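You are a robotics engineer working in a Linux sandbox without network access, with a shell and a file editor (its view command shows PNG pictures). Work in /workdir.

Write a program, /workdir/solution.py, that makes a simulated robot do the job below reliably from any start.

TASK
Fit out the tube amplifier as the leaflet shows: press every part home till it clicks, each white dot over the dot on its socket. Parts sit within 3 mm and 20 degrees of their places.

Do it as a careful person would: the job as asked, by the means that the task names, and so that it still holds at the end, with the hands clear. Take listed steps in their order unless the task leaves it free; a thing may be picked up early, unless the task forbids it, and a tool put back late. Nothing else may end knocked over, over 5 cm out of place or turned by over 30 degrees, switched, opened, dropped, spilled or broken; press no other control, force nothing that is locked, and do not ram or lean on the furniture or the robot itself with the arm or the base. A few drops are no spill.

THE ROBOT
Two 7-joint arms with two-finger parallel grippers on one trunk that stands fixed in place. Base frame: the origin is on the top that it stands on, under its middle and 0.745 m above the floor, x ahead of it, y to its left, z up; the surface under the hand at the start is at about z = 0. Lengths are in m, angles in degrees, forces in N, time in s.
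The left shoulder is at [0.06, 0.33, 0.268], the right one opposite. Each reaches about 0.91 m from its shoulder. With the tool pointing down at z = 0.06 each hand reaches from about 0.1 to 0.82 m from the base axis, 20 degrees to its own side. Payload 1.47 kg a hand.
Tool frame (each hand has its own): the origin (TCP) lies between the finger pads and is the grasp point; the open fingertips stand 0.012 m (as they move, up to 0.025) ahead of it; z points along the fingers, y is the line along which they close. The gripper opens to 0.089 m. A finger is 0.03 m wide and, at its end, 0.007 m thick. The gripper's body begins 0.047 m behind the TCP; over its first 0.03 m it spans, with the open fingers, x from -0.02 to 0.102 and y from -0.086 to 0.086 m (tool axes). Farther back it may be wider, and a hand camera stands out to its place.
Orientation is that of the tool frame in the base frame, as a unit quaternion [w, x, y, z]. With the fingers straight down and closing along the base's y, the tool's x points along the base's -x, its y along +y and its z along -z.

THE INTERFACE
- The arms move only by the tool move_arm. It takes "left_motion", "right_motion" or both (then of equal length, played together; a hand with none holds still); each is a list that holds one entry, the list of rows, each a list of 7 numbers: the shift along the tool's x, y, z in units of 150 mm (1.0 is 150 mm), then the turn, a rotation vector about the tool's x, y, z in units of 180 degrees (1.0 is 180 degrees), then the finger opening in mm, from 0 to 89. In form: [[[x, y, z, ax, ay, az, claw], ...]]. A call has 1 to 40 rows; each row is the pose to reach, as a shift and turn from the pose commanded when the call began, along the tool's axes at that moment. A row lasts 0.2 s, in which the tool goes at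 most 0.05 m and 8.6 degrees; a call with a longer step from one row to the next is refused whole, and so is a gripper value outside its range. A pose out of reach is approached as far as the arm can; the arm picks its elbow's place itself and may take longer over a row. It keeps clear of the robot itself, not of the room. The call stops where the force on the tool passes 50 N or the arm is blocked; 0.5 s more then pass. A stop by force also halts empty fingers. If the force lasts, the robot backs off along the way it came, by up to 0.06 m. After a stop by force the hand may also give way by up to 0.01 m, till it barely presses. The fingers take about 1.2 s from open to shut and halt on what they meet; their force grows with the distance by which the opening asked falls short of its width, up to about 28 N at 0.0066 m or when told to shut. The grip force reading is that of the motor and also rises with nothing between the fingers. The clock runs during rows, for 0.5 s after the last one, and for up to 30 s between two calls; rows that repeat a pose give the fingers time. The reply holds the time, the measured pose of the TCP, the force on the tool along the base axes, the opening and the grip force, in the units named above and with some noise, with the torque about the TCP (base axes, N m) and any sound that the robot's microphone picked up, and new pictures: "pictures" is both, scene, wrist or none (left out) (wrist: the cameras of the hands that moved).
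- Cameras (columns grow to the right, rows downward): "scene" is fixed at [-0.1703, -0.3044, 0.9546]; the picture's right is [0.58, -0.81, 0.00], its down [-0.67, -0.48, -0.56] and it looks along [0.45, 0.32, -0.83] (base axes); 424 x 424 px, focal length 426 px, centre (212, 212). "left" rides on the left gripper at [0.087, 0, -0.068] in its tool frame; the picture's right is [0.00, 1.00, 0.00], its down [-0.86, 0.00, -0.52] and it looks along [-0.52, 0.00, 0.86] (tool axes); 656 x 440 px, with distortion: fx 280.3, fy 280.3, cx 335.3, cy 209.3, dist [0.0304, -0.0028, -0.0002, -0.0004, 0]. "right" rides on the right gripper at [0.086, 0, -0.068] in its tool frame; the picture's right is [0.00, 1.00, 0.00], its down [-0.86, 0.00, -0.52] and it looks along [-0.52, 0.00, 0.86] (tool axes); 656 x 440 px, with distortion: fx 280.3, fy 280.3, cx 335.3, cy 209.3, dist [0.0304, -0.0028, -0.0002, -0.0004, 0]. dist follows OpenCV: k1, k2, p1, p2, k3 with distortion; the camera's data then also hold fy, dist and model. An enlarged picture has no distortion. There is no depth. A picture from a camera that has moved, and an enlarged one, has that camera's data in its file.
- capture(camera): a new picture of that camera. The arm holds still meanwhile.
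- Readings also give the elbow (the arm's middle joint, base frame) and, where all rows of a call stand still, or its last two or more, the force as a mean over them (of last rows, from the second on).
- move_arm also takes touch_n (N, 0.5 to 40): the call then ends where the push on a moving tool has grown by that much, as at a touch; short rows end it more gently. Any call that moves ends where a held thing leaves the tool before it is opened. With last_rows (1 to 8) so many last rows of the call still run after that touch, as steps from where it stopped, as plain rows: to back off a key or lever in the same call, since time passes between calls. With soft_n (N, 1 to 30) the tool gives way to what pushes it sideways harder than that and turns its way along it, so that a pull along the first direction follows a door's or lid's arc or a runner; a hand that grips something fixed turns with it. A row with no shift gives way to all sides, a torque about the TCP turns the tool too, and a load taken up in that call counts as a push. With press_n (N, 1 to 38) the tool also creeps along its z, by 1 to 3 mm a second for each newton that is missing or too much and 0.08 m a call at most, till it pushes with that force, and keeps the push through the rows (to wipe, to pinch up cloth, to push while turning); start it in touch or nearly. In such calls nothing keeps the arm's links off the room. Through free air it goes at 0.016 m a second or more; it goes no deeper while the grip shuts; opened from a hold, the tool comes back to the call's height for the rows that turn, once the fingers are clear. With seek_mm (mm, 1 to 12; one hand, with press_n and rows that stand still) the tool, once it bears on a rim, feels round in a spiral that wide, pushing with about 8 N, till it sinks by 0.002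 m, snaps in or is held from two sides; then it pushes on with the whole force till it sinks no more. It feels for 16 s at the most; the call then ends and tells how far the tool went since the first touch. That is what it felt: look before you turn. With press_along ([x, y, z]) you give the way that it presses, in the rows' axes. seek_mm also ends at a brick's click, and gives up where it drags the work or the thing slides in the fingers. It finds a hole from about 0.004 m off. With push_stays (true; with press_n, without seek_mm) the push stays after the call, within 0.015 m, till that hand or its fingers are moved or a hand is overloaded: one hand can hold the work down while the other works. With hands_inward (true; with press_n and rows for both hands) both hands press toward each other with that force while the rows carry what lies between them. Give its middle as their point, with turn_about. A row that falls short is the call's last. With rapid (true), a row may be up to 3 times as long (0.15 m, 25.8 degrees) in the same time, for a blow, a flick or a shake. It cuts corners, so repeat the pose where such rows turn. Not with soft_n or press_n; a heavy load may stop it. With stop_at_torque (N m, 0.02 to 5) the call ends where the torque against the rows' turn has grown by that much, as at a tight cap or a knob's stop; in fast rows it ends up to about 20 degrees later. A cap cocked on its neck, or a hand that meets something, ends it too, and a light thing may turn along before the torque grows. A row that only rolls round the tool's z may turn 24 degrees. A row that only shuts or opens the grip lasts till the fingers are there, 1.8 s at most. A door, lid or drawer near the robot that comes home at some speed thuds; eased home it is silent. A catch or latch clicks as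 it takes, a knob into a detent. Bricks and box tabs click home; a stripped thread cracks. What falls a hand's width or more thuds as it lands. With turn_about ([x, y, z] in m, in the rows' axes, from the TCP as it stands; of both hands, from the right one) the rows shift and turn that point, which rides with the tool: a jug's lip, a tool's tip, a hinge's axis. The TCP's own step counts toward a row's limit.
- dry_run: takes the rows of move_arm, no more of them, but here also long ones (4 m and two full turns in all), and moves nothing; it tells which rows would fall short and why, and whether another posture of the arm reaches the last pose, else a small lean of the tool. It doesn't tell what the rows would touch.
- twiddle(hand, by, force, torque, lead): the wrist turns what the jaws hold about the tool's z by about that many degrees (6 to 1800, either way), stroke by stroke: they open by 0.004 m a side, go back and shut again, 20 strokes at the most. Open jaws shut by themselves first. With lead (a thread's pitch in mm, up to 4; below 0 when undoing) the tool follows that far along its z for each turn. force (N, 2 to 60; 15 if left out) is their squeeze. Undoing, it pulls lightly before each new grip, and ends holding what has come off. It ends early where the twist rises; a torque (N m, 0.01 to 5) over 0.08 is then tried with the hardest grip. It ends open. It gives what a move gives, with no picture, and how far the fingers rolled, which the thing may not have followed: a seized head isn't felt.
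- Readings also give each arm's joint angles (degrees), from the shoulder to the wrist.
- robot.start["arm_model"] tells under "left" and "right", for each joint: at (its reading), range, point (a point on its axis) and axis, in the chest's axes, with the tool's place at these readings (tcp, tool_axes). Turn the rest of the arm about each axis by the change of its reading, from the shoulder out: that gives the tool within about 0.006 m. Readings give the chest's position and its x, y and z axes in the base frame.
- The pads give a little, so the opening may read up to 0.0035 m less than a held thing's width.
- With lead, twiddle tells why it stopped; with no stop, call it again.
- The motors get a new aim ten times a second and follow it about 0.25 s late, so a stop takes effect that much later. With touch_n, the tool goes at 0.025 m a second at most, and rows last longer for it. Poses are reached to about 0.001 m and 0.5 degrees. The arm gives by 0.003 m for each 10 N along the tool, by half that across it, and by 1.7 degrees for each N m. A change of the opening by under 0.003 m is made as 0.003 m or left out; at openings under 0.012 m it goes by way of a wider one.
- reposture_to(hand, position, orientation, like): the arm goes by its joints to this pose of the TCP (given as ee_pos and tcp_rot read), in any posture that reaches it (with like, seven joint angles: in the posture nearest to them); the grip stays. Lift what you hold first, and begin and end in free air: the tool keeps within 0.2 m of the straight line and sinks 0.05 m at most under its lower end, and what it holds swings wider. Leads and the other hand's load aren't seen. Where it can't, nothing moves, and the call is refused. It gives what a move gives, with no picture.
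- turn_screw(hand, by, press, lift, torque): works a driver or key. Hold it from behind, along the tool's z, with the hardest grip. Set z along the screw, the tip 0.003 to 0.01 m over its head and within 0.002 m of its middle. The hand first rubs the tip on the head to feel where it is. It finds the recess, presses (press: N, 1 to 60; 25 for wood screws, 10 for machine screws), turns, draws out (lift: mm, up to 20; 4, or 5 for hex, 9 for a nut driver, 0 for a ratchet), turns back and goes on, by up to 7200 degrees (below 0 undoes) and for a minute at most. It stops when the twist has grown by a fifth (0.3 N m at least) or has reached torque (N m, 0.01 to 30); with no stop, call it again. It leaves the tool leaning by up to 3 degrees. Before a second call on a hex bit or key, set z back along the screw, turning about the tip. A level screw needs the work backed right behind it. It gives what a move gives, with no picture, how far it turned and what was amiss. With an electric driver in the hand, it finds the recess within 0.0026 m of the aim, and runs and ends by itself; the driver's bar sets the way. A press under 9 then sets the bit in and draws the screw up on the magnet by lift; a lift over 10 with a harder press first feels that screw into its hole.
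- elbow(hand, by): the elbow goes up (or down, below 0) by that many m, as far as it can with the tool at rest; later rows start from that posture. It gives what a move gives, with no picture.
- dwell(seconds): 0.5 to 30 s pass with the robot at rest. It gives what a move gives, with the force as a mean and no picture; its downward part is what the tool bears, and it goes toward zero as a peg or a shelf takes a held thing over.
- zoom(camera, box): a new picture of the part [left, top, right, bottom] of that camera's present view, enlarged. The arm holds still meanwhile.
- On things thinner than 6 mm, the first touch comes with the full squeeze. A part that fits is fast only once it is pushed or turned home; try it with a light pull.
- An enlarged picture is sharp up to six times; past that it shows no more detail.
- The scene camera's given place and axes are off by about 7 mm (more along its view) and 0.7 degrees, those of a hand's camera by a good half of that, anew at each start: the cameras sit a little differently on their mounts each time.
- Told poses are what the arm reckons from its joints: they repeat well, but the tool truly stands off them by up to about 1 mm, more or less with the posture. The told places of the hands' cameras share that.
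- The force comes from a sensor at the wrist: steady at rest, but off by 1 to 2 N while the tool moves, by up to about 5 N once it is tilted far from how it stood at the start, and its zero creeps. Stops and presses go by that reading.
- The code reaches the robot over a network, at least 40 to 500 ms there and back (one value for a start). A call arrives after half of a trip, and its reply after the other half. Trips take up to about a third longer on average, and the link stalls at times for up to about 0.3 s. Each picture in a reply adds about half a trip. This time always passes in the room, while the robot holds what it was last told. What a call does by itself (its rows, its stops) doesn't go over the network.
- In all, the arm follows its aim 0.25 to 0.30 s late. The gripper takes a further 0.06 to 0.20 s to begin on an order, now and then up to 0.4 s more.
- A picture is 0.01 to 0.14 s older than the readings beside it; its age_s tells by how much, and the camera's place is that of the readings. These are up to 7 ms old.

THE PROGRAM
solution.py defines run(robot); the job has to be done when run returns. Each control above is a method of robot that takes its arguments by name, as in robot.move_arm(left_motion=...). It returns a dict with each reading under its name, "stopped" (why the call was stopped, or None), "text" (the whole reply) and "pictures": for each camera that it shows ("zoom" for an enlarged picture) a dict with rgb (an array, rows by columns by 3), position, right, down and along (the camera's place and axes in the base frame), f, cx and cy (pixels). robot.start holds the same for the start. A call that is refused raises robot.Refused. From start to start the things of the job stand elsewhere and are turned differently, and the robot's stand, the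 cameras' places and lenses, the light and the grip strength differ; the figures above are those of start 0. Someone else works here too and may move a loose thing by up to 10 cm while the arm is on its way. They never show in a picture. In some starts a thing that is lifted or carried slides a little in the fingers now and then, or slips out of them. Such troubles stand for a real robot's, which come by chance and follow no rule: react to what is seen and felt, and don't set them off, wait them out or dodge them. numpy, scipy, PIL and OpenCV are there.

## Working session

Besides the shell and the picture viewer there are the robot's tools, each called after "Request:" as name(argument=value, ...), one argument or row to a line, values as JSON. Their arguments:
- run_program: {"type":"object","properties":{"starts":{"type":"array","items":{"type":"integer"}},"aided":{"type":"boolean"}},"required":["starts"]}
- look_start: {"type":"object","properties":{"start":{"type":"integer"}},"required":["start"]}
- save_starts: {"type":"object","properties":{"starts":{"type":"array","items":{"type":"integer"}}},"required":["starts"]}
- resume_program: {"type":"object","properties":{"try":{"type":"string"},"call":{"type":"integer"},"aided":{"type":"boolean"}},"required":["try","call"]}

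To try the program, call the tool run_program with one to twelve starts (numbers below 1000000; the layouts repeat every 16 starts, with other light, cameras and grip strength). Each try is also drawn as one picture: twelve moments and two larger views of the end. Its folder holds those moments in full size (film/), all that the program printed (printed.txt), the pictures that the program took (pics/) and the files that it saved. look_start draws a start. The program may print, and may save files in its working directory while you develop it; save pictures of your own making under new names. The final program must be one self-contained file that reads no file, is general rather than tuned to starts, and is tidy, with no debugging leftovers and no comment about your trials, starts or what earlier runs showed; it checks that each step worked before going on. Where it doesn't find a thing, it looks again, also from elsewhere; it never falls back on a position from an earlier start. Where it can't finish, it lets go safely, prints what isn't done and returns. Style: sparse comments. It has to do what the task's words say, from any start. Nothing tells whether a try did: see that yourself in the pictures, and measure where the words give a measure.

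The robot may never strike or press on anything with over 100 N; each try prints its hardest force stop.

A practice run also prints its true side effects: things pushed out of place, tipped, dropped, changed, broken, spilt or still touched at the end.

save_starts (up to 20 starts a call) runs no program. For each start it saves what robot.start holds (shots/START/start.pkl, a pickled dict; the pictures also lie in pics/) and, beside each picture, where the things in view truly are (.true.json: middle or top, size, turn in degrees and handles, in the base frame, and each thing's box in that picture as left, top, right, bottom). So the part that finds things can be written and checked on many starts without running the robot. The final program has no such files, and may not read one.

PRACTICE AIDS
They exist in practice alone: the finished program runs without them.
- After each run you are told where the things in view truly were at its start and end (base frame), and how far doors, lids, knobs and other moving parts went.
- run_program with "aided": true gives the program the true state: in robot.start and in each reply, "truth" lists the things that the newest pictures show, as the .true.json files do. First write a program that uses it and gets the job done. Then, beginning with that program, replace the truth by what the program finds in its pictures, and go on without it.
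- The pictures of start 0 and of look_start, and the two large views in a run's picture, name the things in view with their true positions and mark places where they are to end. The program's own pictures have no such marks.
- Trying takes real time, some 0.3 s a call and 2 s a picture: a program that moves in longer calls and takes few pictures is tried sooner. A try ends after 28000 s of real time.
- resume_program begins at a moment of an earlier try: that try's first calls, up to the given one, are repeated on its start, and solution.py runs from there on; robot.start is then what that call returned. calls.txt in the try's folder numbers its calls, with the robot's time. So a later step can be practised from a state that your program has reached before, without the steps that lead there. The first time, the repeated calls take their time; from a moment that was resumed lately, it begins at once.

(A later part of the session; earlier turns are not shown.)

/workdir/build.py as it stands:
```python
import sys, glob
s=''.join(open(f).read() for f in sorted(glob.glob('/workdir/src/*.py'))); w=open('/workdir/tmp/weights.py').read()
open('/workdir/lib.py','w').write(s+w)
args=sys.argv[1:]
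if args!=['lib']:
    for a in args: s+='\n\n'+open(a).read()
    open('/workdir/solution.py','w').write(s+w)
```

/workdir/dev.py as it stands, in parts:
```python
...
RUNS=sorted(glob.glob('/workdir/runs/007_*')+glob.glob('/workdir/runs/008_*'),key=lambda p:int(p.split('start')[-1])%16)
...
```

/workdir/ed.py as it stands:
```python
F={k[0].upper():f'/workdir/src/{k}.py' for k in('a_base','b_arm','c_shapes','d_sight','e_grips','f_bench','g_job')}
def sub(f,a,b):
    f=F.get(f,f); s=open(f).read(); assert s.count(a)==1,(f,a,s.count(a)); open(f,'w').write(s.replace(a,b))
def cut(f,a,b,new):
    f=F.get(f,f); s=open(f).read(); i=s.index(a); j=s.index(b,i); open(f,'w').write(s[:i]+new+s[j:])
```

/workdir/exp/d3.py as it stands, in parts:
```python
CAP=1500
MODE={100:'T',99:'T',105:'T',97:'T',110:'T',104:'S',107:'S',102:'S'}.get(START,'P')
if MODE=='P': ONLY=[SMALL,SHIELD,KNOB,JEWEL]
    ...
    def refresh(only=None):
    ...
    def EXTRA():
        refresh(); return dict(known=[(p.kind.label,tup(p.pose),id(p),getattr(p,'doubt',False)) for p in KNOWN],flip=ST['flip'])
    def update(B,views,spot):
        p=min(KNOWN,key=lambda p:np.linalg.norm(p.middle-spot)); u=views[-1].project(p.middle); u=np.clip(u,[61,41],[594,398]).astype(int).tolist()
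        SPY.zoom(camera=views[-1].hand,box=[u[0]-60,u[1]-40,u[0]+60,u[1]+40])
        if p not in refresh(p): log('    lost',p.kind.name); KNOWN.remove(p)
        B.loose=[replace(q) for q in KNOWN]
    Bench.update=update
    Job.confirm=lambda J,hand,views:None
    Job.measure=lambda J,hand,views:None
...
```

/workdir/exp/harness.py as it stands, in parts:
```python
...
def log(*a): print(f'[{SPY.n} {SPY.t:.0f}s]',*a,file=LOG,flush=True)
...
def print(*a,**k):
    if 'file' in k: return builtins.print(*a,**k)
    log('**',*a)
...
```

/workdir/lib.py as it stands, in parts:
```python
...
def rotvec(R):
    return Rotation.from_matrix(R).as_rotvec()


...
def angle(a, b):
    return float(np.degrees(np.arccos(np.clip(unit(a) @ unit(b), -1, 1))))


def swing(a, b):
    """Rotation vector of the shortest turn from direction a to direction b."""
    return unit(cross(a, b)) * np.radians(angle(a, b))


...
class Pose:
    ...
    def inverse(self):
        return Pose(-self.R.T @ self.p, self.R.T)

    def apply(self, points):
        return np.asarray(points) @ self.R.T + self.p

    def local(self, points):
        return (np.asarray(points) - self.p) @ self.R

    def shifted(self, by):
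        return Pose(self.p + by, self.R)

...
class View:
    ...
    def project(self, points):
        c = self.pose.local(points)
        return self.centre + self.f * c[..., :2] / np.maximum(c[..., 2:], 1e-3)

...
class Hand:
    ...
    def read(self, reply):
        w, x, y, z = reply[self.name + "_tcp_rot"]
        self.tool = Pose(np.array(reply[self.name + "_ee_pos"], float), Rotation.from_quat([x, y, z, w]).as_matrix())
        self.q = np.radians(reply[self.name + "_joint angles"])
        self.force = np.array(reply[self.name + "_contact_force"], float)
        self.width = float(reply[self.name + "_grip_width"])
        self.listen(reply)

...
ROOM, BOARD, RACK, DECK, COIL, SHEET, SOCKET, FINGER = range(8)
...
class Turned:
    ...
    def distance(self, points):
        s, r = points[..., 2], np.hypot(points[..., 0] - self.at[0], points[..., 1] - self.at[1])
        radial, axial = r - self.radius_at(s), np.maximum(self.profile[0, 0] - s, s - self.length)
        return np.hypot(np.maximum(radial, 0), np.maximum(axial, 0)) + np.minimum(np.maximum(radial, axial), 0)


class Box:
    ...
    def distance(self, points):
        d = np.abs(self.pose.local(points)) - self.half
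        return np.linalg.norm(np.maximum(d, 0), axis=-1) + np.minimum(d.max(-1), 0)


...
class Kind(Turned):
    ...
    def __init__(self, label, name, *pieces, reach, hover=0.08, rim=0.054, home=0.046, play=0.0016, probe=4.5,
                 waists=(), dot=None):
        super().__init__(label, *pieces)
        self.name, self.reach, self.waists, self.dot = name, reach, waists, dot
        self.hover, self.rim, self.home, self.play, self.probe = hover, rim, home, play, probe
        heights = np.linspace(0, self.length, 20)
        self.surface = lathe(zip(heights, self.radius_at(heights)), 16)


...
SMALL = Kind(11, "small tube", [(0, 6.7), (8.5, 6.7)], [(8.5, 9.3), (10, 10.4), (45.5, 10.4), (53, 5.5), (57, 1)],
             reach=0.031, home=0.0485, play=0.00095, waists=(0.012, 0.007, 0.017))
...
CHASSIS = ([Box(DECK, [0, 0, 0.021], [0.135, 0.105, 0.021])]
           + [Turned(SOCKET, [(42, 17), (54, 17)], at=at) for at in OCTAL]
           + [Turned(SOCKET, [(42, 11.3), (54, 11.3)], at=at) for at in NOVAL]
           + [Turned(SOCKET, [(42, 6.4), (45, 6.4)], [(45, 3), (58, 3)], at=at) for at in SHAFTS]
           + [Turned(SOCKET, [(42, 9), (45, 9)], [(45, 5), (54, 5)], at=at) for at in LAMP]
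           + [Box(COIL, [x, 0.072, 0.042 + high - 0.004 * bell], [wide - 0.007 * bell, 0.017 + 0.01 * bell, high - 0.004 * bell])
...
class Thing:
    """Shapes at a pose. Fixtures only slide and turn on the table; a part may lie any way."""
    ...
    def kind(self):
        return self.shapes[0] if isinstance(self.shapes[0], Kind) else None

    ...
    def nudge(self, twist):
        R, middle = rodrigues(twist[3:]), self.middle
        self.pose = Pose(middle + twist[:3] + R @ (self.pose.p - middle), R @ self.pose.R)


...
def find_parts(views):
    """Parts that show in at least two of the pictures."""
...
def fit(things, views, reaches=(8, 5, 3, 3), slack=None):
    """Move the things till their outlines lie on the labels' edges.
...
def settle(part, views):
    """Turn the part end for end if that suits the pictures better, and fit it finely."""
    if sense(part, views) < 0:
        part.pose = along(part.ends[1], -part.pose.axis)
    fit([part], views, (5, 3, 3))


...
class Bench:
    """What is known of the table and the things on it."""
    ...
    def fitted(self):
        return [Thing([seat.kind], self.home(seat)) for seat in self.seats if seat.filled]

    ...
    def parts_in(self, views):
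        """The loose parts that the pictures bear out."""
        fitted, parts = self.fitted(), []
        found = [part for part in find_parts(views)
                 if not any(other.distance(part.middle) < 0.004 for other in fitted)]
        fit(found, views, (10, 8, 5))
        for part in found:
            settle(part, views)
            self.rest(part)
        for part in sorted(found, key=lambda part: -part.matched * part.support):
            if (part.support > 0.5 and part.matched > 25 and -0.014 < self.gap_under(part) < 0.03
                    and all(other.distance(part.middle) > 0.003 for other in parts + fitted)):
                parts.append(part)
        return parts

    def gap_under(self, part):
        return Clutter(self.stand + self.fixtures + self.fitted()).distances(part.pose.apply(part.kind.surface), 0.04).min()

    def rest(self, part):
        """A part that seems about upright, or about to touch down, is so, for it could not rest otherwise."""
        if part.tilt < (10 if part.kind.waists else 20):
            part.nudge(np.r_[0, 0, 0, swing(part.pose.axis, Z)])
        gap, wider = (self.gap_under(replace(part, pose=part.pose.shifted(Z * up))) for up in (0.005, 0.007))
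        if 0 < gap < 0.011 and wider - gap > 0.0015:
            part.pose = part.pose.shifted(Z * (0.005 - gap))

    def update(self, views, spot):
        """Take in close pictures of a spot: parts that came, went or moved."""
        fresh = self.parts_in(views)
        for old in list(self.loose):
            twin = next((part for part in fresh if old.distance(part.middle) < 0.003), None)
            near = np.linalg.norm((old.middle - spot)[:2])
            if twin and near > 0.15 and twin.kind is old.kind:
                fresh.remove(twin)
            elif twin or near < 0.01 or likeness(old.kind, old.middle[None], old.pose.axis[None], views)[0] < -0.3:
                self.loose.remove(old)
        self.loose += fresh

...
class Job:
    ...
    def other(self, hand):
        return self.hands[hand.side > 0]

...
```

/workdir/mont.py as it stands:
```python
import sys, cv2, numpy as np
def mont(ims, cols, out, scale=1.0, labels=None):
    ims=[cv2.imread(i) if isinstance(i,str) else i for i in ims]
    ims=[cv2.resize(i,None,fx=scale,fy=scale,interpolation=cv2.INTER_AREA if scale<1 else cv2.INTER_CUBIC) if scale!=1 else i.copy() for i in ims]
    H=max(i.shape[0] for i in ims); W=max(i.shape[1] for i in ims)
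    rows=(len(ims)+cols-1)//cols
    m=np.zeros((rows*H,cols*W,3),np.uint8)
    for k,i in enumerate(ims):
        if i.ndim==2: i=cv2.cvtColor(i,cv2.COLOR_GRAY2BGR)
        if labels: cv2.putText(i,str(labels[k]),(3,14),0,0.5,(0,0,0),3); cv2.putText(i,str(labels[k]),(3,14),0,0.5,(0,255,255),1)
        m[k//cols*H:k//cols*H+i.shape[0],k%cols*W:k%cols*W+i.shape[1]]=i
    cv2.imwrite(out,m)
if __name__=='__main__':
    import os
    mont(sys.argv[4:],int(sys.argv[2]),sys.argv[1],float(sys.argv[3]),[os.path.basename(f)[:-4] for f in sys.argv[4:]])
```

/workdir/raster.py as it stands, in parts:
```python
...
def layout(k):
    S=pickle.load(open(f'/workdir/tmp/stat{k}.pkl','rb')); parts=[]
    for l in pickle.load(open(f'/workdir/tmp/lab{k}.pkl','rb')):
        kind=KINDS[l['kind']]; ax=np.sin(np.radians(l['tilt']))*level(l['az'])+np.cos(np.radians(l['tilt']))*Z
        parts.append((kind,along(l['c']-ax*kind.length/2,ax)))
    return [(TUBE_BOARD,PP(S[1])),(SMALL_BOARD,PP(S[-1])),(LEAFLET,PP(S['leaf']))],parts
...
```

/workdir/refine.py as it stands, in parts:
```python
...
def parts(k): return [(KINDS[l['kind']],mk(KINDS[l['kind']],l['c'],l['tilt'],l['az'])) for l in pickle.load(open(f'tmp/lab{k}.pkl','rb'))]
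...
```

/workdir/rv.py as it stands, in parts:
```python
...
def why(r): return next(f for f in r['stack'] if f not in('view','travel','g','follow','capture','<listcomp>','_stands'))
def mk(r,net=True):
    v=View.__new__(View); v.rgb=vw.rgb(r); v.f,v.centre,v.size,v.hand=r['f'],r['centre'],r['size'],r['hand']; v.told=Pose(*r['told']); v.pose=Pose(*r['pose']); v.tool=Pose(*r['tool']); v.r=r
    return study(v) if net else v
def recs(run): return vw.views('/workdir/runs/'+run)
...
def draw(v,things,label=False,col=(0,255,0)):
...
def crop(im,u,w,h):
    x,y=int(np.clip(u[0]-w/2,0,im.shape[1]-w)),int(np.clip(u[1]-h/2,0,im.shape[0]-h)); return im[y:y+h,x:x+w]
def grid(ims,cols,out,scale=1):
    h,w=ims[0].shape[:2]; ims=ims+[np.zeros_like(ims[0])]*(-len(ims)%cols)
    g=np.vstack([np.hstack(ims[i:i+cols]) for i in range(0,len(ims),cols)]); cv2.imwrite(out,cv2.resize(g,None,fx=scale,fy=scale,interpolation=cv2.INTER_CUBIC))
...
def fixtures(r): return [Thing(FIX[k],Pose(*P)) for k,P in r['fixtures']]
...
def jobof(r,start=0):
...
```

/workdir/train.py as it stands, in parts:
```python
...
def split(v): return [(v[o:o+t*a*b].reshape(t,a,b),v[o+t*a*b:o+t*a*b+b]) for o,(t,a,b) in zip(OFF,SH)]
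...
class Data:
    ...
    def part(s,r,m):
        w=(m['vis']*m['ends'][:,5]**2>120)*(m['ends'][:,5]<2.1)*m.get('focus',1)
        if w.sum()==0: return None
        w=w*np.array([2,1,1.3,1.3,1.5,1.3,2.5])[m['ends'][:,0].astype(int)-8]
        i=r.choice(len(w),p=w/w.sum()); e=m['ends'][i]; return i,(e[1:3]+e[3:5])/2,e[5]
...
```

```bash
cd /workdir && export OMP_NUM_THREADS=1; grep "before" runs/032_start96/log.txt; python3 - <<'E'
from rv import *
R=recs('032_start96'); L=[r for r in R if why(r)=='look'][:2]; J=jobof(L[1],96); V=[mk(r) for r in L]
print([(p.kind.name,(p.middle*1000).round()) for p in J.bench.loose if p.kind is SMALL])
found=find_parts(V); fit(found,V,(10,8,5))
for p in found:
    settle(p,V); m=p.middle*1000; g=J.bench.gap_under(p); J.bench.rest(p); print(p.kind.name,m,round(g*1000,1),p.middle*1000,round(p.tilt),round(p.support,2))
ims=[]
for v in V: ims+=[crop(draw(v,found,l),v.project(np.array([.285,-.13,.021])),300,200) for l in(0,1)]
grid(ims,2,'tmp/m.png',1.6)
E
```

```text
[51 80s]     before true-est [0.7 1.5 4.9] tilt 90 93 yaw 150.0 -31
[61 96s]     before true-est [ 0.  -4.2  1.8] tilt 43 45 yaw -55.0 0
[104 157s]     before true-est [ 0.4  1.1 -0.6] tilt 90 89 yaw -171.0 -171
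[114 174s]     before true-est [ 0.  -0.2 -1.2] tilt 46 45 yaw -68.0 0
[159 236s]     before true-est [ 1.4 -1.5  7.6] tilt 90 76 yaw 121.0 126
[('small tube', array([ 367., -119.,   20.])), ('small tube', array([ 284., -131.,   21.])), ('small tube', array([ 347., -286.,   20.]))]
knob [ 148.8 -186.2    4.9] -3.9 [ 148.8 -186.2    8.5] 0 0.98
knob [ 219.  -156.9   15.1] -4.6 [ 219.  -156.9   18.5] 0 0.98
small tube [ 347.7 -288.1   16.5] -3.9 [ 347.7 -288.1   20.4] 92 0.99
small tube [ 284.5 -131.4   14.9] -5.0 [ 284.5 -131.4   14.9] 93 0.99
knob [270.4 -27.1  13.5] -4.9 [270.4 -27.1  13.5] 0 0.98
small tube [ 367.9 -119.7   14.8] -4.8 [ 367.9 -119.7   14.8] 90 0.97
shield [332.1 -48.3  21. ] -3.6 [332.1 -48.3  24.7] 88 0.99
```

View /workdir/tmp/m.png

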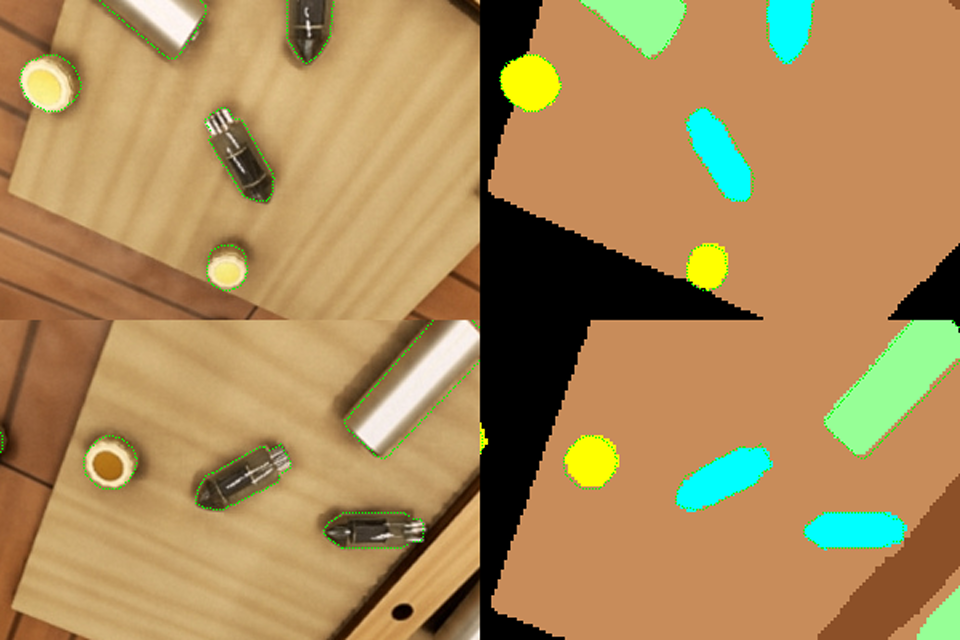

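```bash
cd /workdir && export OMP_NUM_THREADS=1; cat > tmp/cal.py <<'E'
import sys; sys.path.insert(0,'/workdir')
from rv import *
from raster import layout
import copy
class Fixed(Thing):
    def freedom(self): return Thing.freedom(self)*.03
for run in sys.argv[1:]:
    R=recs(run); st=int(run.split('start')[1]); fx,labs_=layout(st%16)
    out=[]
    for hand in('left','right'):
        L=[r for r in R if why(r) in('look','take') and r['hand']==hand][:14]
        if not L: continue
        V=[mk(r) for r in L]; used=V[0].told.inverse()@V[0].pose
        r=L[-1]; things=[Fixed([k],P) for k,P in labs_ if any(l==k.label and np.linalg.norm(Pose(*Q).p-P.p)<.012 for l,Q in r['loose'])]+[Fixed(s,P) for s,P in fx[:2]]
        t=fit(things,V,(6,4,3,3),slack=(.004,.008))[hand]
        err=lambda d:t.apply([0,.2*d,d])-[0,.2*d,d]
        print(run,hand,len(things),'dt',t.p*1000,'dr',np.degrees(rotvec(t.R))*10,'err@.25',err(.25)*1000,'@.13',err(.13)*1000)
E
python3 tmp/cal.py 032_start96 030_start8{0,1,2,3,4,5,7,8,9} 030_start9{0,3,4}
```

```text
032_start96 left 16 dt [-0.3992 -0.1514 -0.9494] dr [-0.642   0.1828 -0.2593] err@.25 [-0.2968  0.1287 -1.0056] @.13 [-0.3459 -0.0057 -0.9787]
032_start96 right 18 dt [-0.2116  1.1095 -0.6103] dr [-0.2929 -0.4416 -0.4926] err@.25 [-0.3612  1.2374 -0.6359] @.13 [-0.2894  1.176  -0.6236]
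030_start80 left 10 dt [ 0.4068 -0.3157 -0.5956] dr [-1.0461 -1.0181  0.1206] err@.25 [-0.048   0.1406 -0.6877] @.13 [ 0.1703 -0.0784 -0.6435]
030_start80 right 8 dt [ 0.3924 -0.0847 -0.1144] dr [-1.8822 -1.0498  1.1048] err@.25 [-0.1627  0.7357 -0.2805] @.13 [ 0.1038  0.3419 -0.2008]
030_start81 left 14 dt [-0.1023 -0.4005 -1.1998] dr [-0.2419 -0.373   0.1832] err@.25 [-0.2811 -0.2949 -1.221 ] @.13 [-0.1953 -0.3456 -1.2108]
030_start81 right 8 dt [-0.5971  0.9463 -0.8911] dr [ 0.7597  0.3517 -0.4774] err@.25 [-0.402   0.6147 -0.8251] @.13 [-0.4956  0.7738 -0.8568]
030_start82 left 14 dt [ 0.3934  0.8393 -0.3272] dr [ 0.8696 -0.2808 -0.3032] err@.25 [ 0.2973  0.4599 -0.2516] @.13 [ 0.3434  0.642  -0.2879]
030_start82 right 10 dt [ 0.7154  0.4025 -0.1568] dr [ 0.6769 -1.2495  0.671 ] err@.25 [ 0.1118  0.1067 -0.0985] @.13 [ 0.4015  0.2487 -0.1265]
030_start83 left 14 dt [-0.0529  1.2207 -0.6678] dr [1.0064 0.3475 0.9195] err@.25 [ 0.0189  0.7815 -0.5804] @.13 [-0.0155  0.9923 -0.6223]
030_start83 right 6 dt [-0.0159  0.3254 -0.3272] dr [-0.5882 -0.6506  1.5105] err@.25 [-0.4319  0.5815 -0.3789] @.13 [-0.2322  0.4586 -0.3541]
030_start84 left 15 dt [ 0.283   0.1622 -1.3541] dr [ 0.8582 -0.5358  0.054 ] err@.25 [ 0.0445 -0.2123 -1.2796] @.13 [ 0.159  -0.0325 -1.3153]
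030_start84 right 5 dt [-0.4399  0.1544 -0.8317] dr [ 0.153  -0.4595 -0.0899] err@.25 [-0.6326  0.0876 -0.8184] @.13 [-0.5401  0.1197 -0.8248]
030_start85 left 14 dt [ 0.1554  0.0451 -0.4395] dr [ 0.0007 -0.4337 -0.2262] err@.25 [-0.0141  0.0449 -0.4395] @.13 [ 0.0673  0.045  -0.4395]
030_start85 right 5 dt [ 0.1695  1.2382 -0.5483] dr [ 1.1575 -0.1796  0.2343] err@.25 [ 0.0708  0.7331 -0.4479] @.13 [ 0.1182  0.9756 -0.4961]
030_start87 left 16 dt [-0.1081  0.5119 -0.2858] dr [-0.1787 -0.303  -1.0806] err@.25 [-0.1459  0.5899 -0.3014] @.13 [-0.1278  0.5524 -0.2939]
030_start87 right 9 dt [0.8962 1.0662 0.0177] dr [ 0.4898 -1.3114  0.5052] err@.25 [0.28   0.8522 0.0596] @.13 [0.5758 0.9549 0.0395]
030_start88 left 12 dt [-0.5865 -0.37   -0.3811] dr [-0.5977  0.7579 -0.651 ] err@.25 [-0.1989 -0.1094 -0.4336] @.13 [-0.3849 -0.2345 -0.4084]
030_start88 right 12 dt [-0.449   1.0924 -1.0143] dr [ 0.4738  0.1112 -1.3202] err@.25 [-0.2855  0.8855 -0.9731] @.13 [-0.364   0.9848 -0.9929]
030_start89 left 16 dt [ 1.0557 -1.3066 -0.6403] dr [-2.9235 -1.4042 -0.759 ] err@.25 [ 0.5104 -0.0313 -0.8993] @.13 [ 0.7722 -0.6435 -0.775 ]
030_start89 right 3 dt [-1.3169  1.2033  0.4103] dr [ 0.8045  0.6738 -0.0462] err@.25 [-1.0189  0.8522  0.4801] @.13 [-1.1619  1.0207  0.4466]
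030_start90 left 14 dt [ 0.4539 -0.3644 -0.6798] dr [ 0.4683 -0.3469  0.2597] err@.25 [ 0.2799 -0.5688 -0.6391] @.13 [ 0.3634 -0.4707 -0.6586]
030_start90 right 11 dt [ 1.219   0.5326 -0.8658] dr [ 1.132  -1.7157 -0.4648] err@.25 [ 0.5106  0.0389 -0.7685] @.13 [ 0.8507  0.2759 -0.8152]
030_start93 left 14 dt [ 0.4309  0.5405 -0.162 ] dr [-0.0001 -0.041   0.7331] err@.25 [ 0.349   0.5405 -0.1621] @.13 [ 0.3883  0.5405 -0.1621]
030_start93 right 9 dt [ 0.7902  1.149  -0.7291] dr [ 1.5416 -0.8071  0.1036] err@.25 [ 0.4289  0.4761 -0.5958] @.13 [ 0.6023  0.7991 -0.6598]
030_start94 left 14 dt [-0.0839  0.4175  0.0381] dr [ 0.4888 -0.6331 -0.52  ] err@.25 [-0.3149  0.2043  0.0806] @.13 [-0.204   0.3067  0.0602]
030_start94 right 12 dt [ 0.3904  1.8203 -0.8648] dr [ 2.897  -0.3075 -1.4586] err@.25 [ 0.3819  0.5556 -0.6152] @.13 [ 0.386   1.1627 -0.735 ]
```

```bash
cd /workdir && ls runs/032_start100/ runs/032_start100/pics | head -30; grep -n zoom runs/032_start100/calls.txt | head -3; python3 - <<'E'
from rv import *
R=recs('032_start100')
for r in [r for r in R if why(r)=='look'][:4]: print(r['n'],len(r['truth']),[(t['name'][-12:],t['centre']) for t in r['truth'] if 'knob' in t['name'] or 'jewel' in t['name']],[(l,Pose(*P).p.round(3)) for l,P,*_ in r['known'] if l>=13])
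E
```

```text
runs/032_start100/:
calls.txt
film
film.png
log.txt
moves.pkl
moves.txt
pics
printed.txt
solution.py
views.pkl

runs/032_start100/pics:
000_left.json
000_left.png
000_right.json
000_right.png
000_scene.json
000_scene.png
004_left.json
004_left.png
006_left.json
006_left.png
008_left.json
008_left.png
011_left.json
011_left.png
013_left.json
013_left.png
015_left.json
44:44 60.0 s zoom
53:53 73.5 s zoom
64:64 92.8 s zoom
41 16 [('plifier knob', [0.128, -0.11, 0.012]), ('plifier knob', [0.175, -0.205, 0.019])] [(13, array([ 0.1, -0.1,  0. ])), (13, array([ 0.2, -0.2,  0. ])), (13, array([ 0.1, -0.2,  0. ])), (14, array([0.2, 0.5, 0. ]))]
43 16 [('plifier knob', [0.128, -0.11, 0.012]), ('plifier knob', [0.175, -0.205, 0.019])] [(13, array([ 0.1, -0.1,  0. ])), (13, array([ 0.2, -0.2,  0. ])), (13, array([ 0.1, -0.2,  0. ])), (14, array([0.2, 0.5, 0. ]))]
48 16 [('plifier knob', [0.128, -0.11, 0.012]), ('plifier knob', [0.175, -0.205, 0.019])] [(13, array([ 0.1, -0.1,  0. ])), (13, array([ 0.2, -0.2,  0. ])), (13, array([ 0.1, -0.2,  0. ]))]
52 16 [('plifier knob', [0.128, -0.11, 0.012]), ('plifier knob', [0.175, -0.205, 0.019])] [(13, array([ 0.1, -0.1,  0. ])), (13, array([ 0.2, -0.2,  0. ])), (13, array([ 0.1, -0.2,  0. ]))]
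```

```bash
cd /workdir && cat > tmp/e2.py <<'E'
import sys; sys.path.insert(0,'/workdir')
from ed import *
cut('F','            if (part.support > 0.5 and part.matched > 25','    def update(self','''            if (part.support > 0.5 and part.matched > 25 and -0.006 < self.gap_under(part) < 0.015
                    and all(other.distance(part.middle) > 0.003 for other in parts + fitted)):
                parts.append(part)
        return parts

    def gap_under(self, part):
        """How far the part seems to be above what could bear it. The pins of a standing tube go into a rack."""
        points = part.pose.apply(part.kind.surface)
        ground = np.zeros(len(points))
        for thing in self.fixtures[:3] + self.fitted():
            for shape in thing.shapes:
                heights = thing.pose.apply(shape.corners)[:, 2]
                over = shape.distance(thing.pose.local(points * [1, 1, 0] + Z * heights.mean())) < -0.0025
                ground[over] = np.maximum(ground[over], heights.max() - part.kind.pins * (shape.label == RACK and part.tilt < 1))
        return (points[:, 2] - ground).min()

    def rest(self, part):
        """A part that seems about upright, or about to touch down, is so, for it could not rest otherwise."""
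        if part.tilt < (10 if part.kind.waists else 20):
            part.nudge(np.r_[0, 0, 0, swing(part.pose.axis, Z)])
        gap = self.gap_under(part)
        if -0.009 < gap < 0.007:
            part.pose = part.pose.shifted(-Z * gap)

''')
sub('C','''        heights = np.linspace(0, self.length, 20)
''','''        self.pins = self.meshes[0][:, 2].max() if len(pieces) > 1 else 0.0
        heights = np.linspace(0, self.length, 20)
''')
s=open('/workdir/exp/d3.py').read()
a=s.index("        p=min(KNOWN,key=lambda p:np.linalg.norm(p.middle-spot))"); b=s.index("        B.loose=[replace(q) for q in KNOWN]\n    Bench.update")
s=s[:a]+"""        p=min(KNOWN,key=lambda p:np.linalg.norm(p.middle-spot))
        if p not in refresh(p):
            q=replace(p); fit([q],views,(10,8,5,3)); log('    not in truth',p.kind.name,round(q.support,2),(q.middle-p.middle)*1000,getattr(p,'fresh',0))
            if q.support<.6: log('    lost'); KNOWN.remove(p)
            elif getattr(p,'fresh',0): B.rest(q); p.pose=q.pose; p.fresh=2
"""+s[b:]
s=s.replace("getattr(p,'doubt',False)) for p in KNOWN]","getattr(p,'doubt',False),getattr(p,'fresh',0)) for p in KNOWN]")
s=s.replace("MODE={100:'T',99:'T',105:'T',97:'T',110:'T',104:'S',107:'S',102:'S'}","MODE={116:'T',99:'T',105:'T',97:'T',110:'T',120:'S',107:'S',102:'S'}")
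open('/workdir/exp/d3.py','w').write(s)
E
python3 tmp/e2.py; export OMP_NUM_THREADS=1; python3 build.py lib; python3 - <<'E'
from rv import *
from raster import layout
for k in range(16):
    R=recs('030_start80')[-1]; fx,parts=layout(k); B=Bench([]); from dev import loadc,RUNS
    import pickle
    B.fixtures=[Thing(CHASSIS,Pose(np.array([5,5,0.])))]+[Thing(s,P) for s,P in fx]
    print(k,[f'{kd.name[:3]}{angle(P.axis,Z):.0f}:{B.gap_under(Thing([kd],P))*1000:.1f}' for kd,P in parts if abs(B.gap_under(Thing([kd],P)))>.0012])
E
```

```text
0 []
1 []
2 []
3 []
4 []
5 []
6 []
7 ['cap103:1.3']
8 []
9 []
10 []
11 []
12 ['pow91:1.2']
13 ['pow102:1.3']
14 []
15 []
```

```bash
cd /workdir
python3 build.py exp/harness.py exp/d3.py
```

```text
(no output)
```

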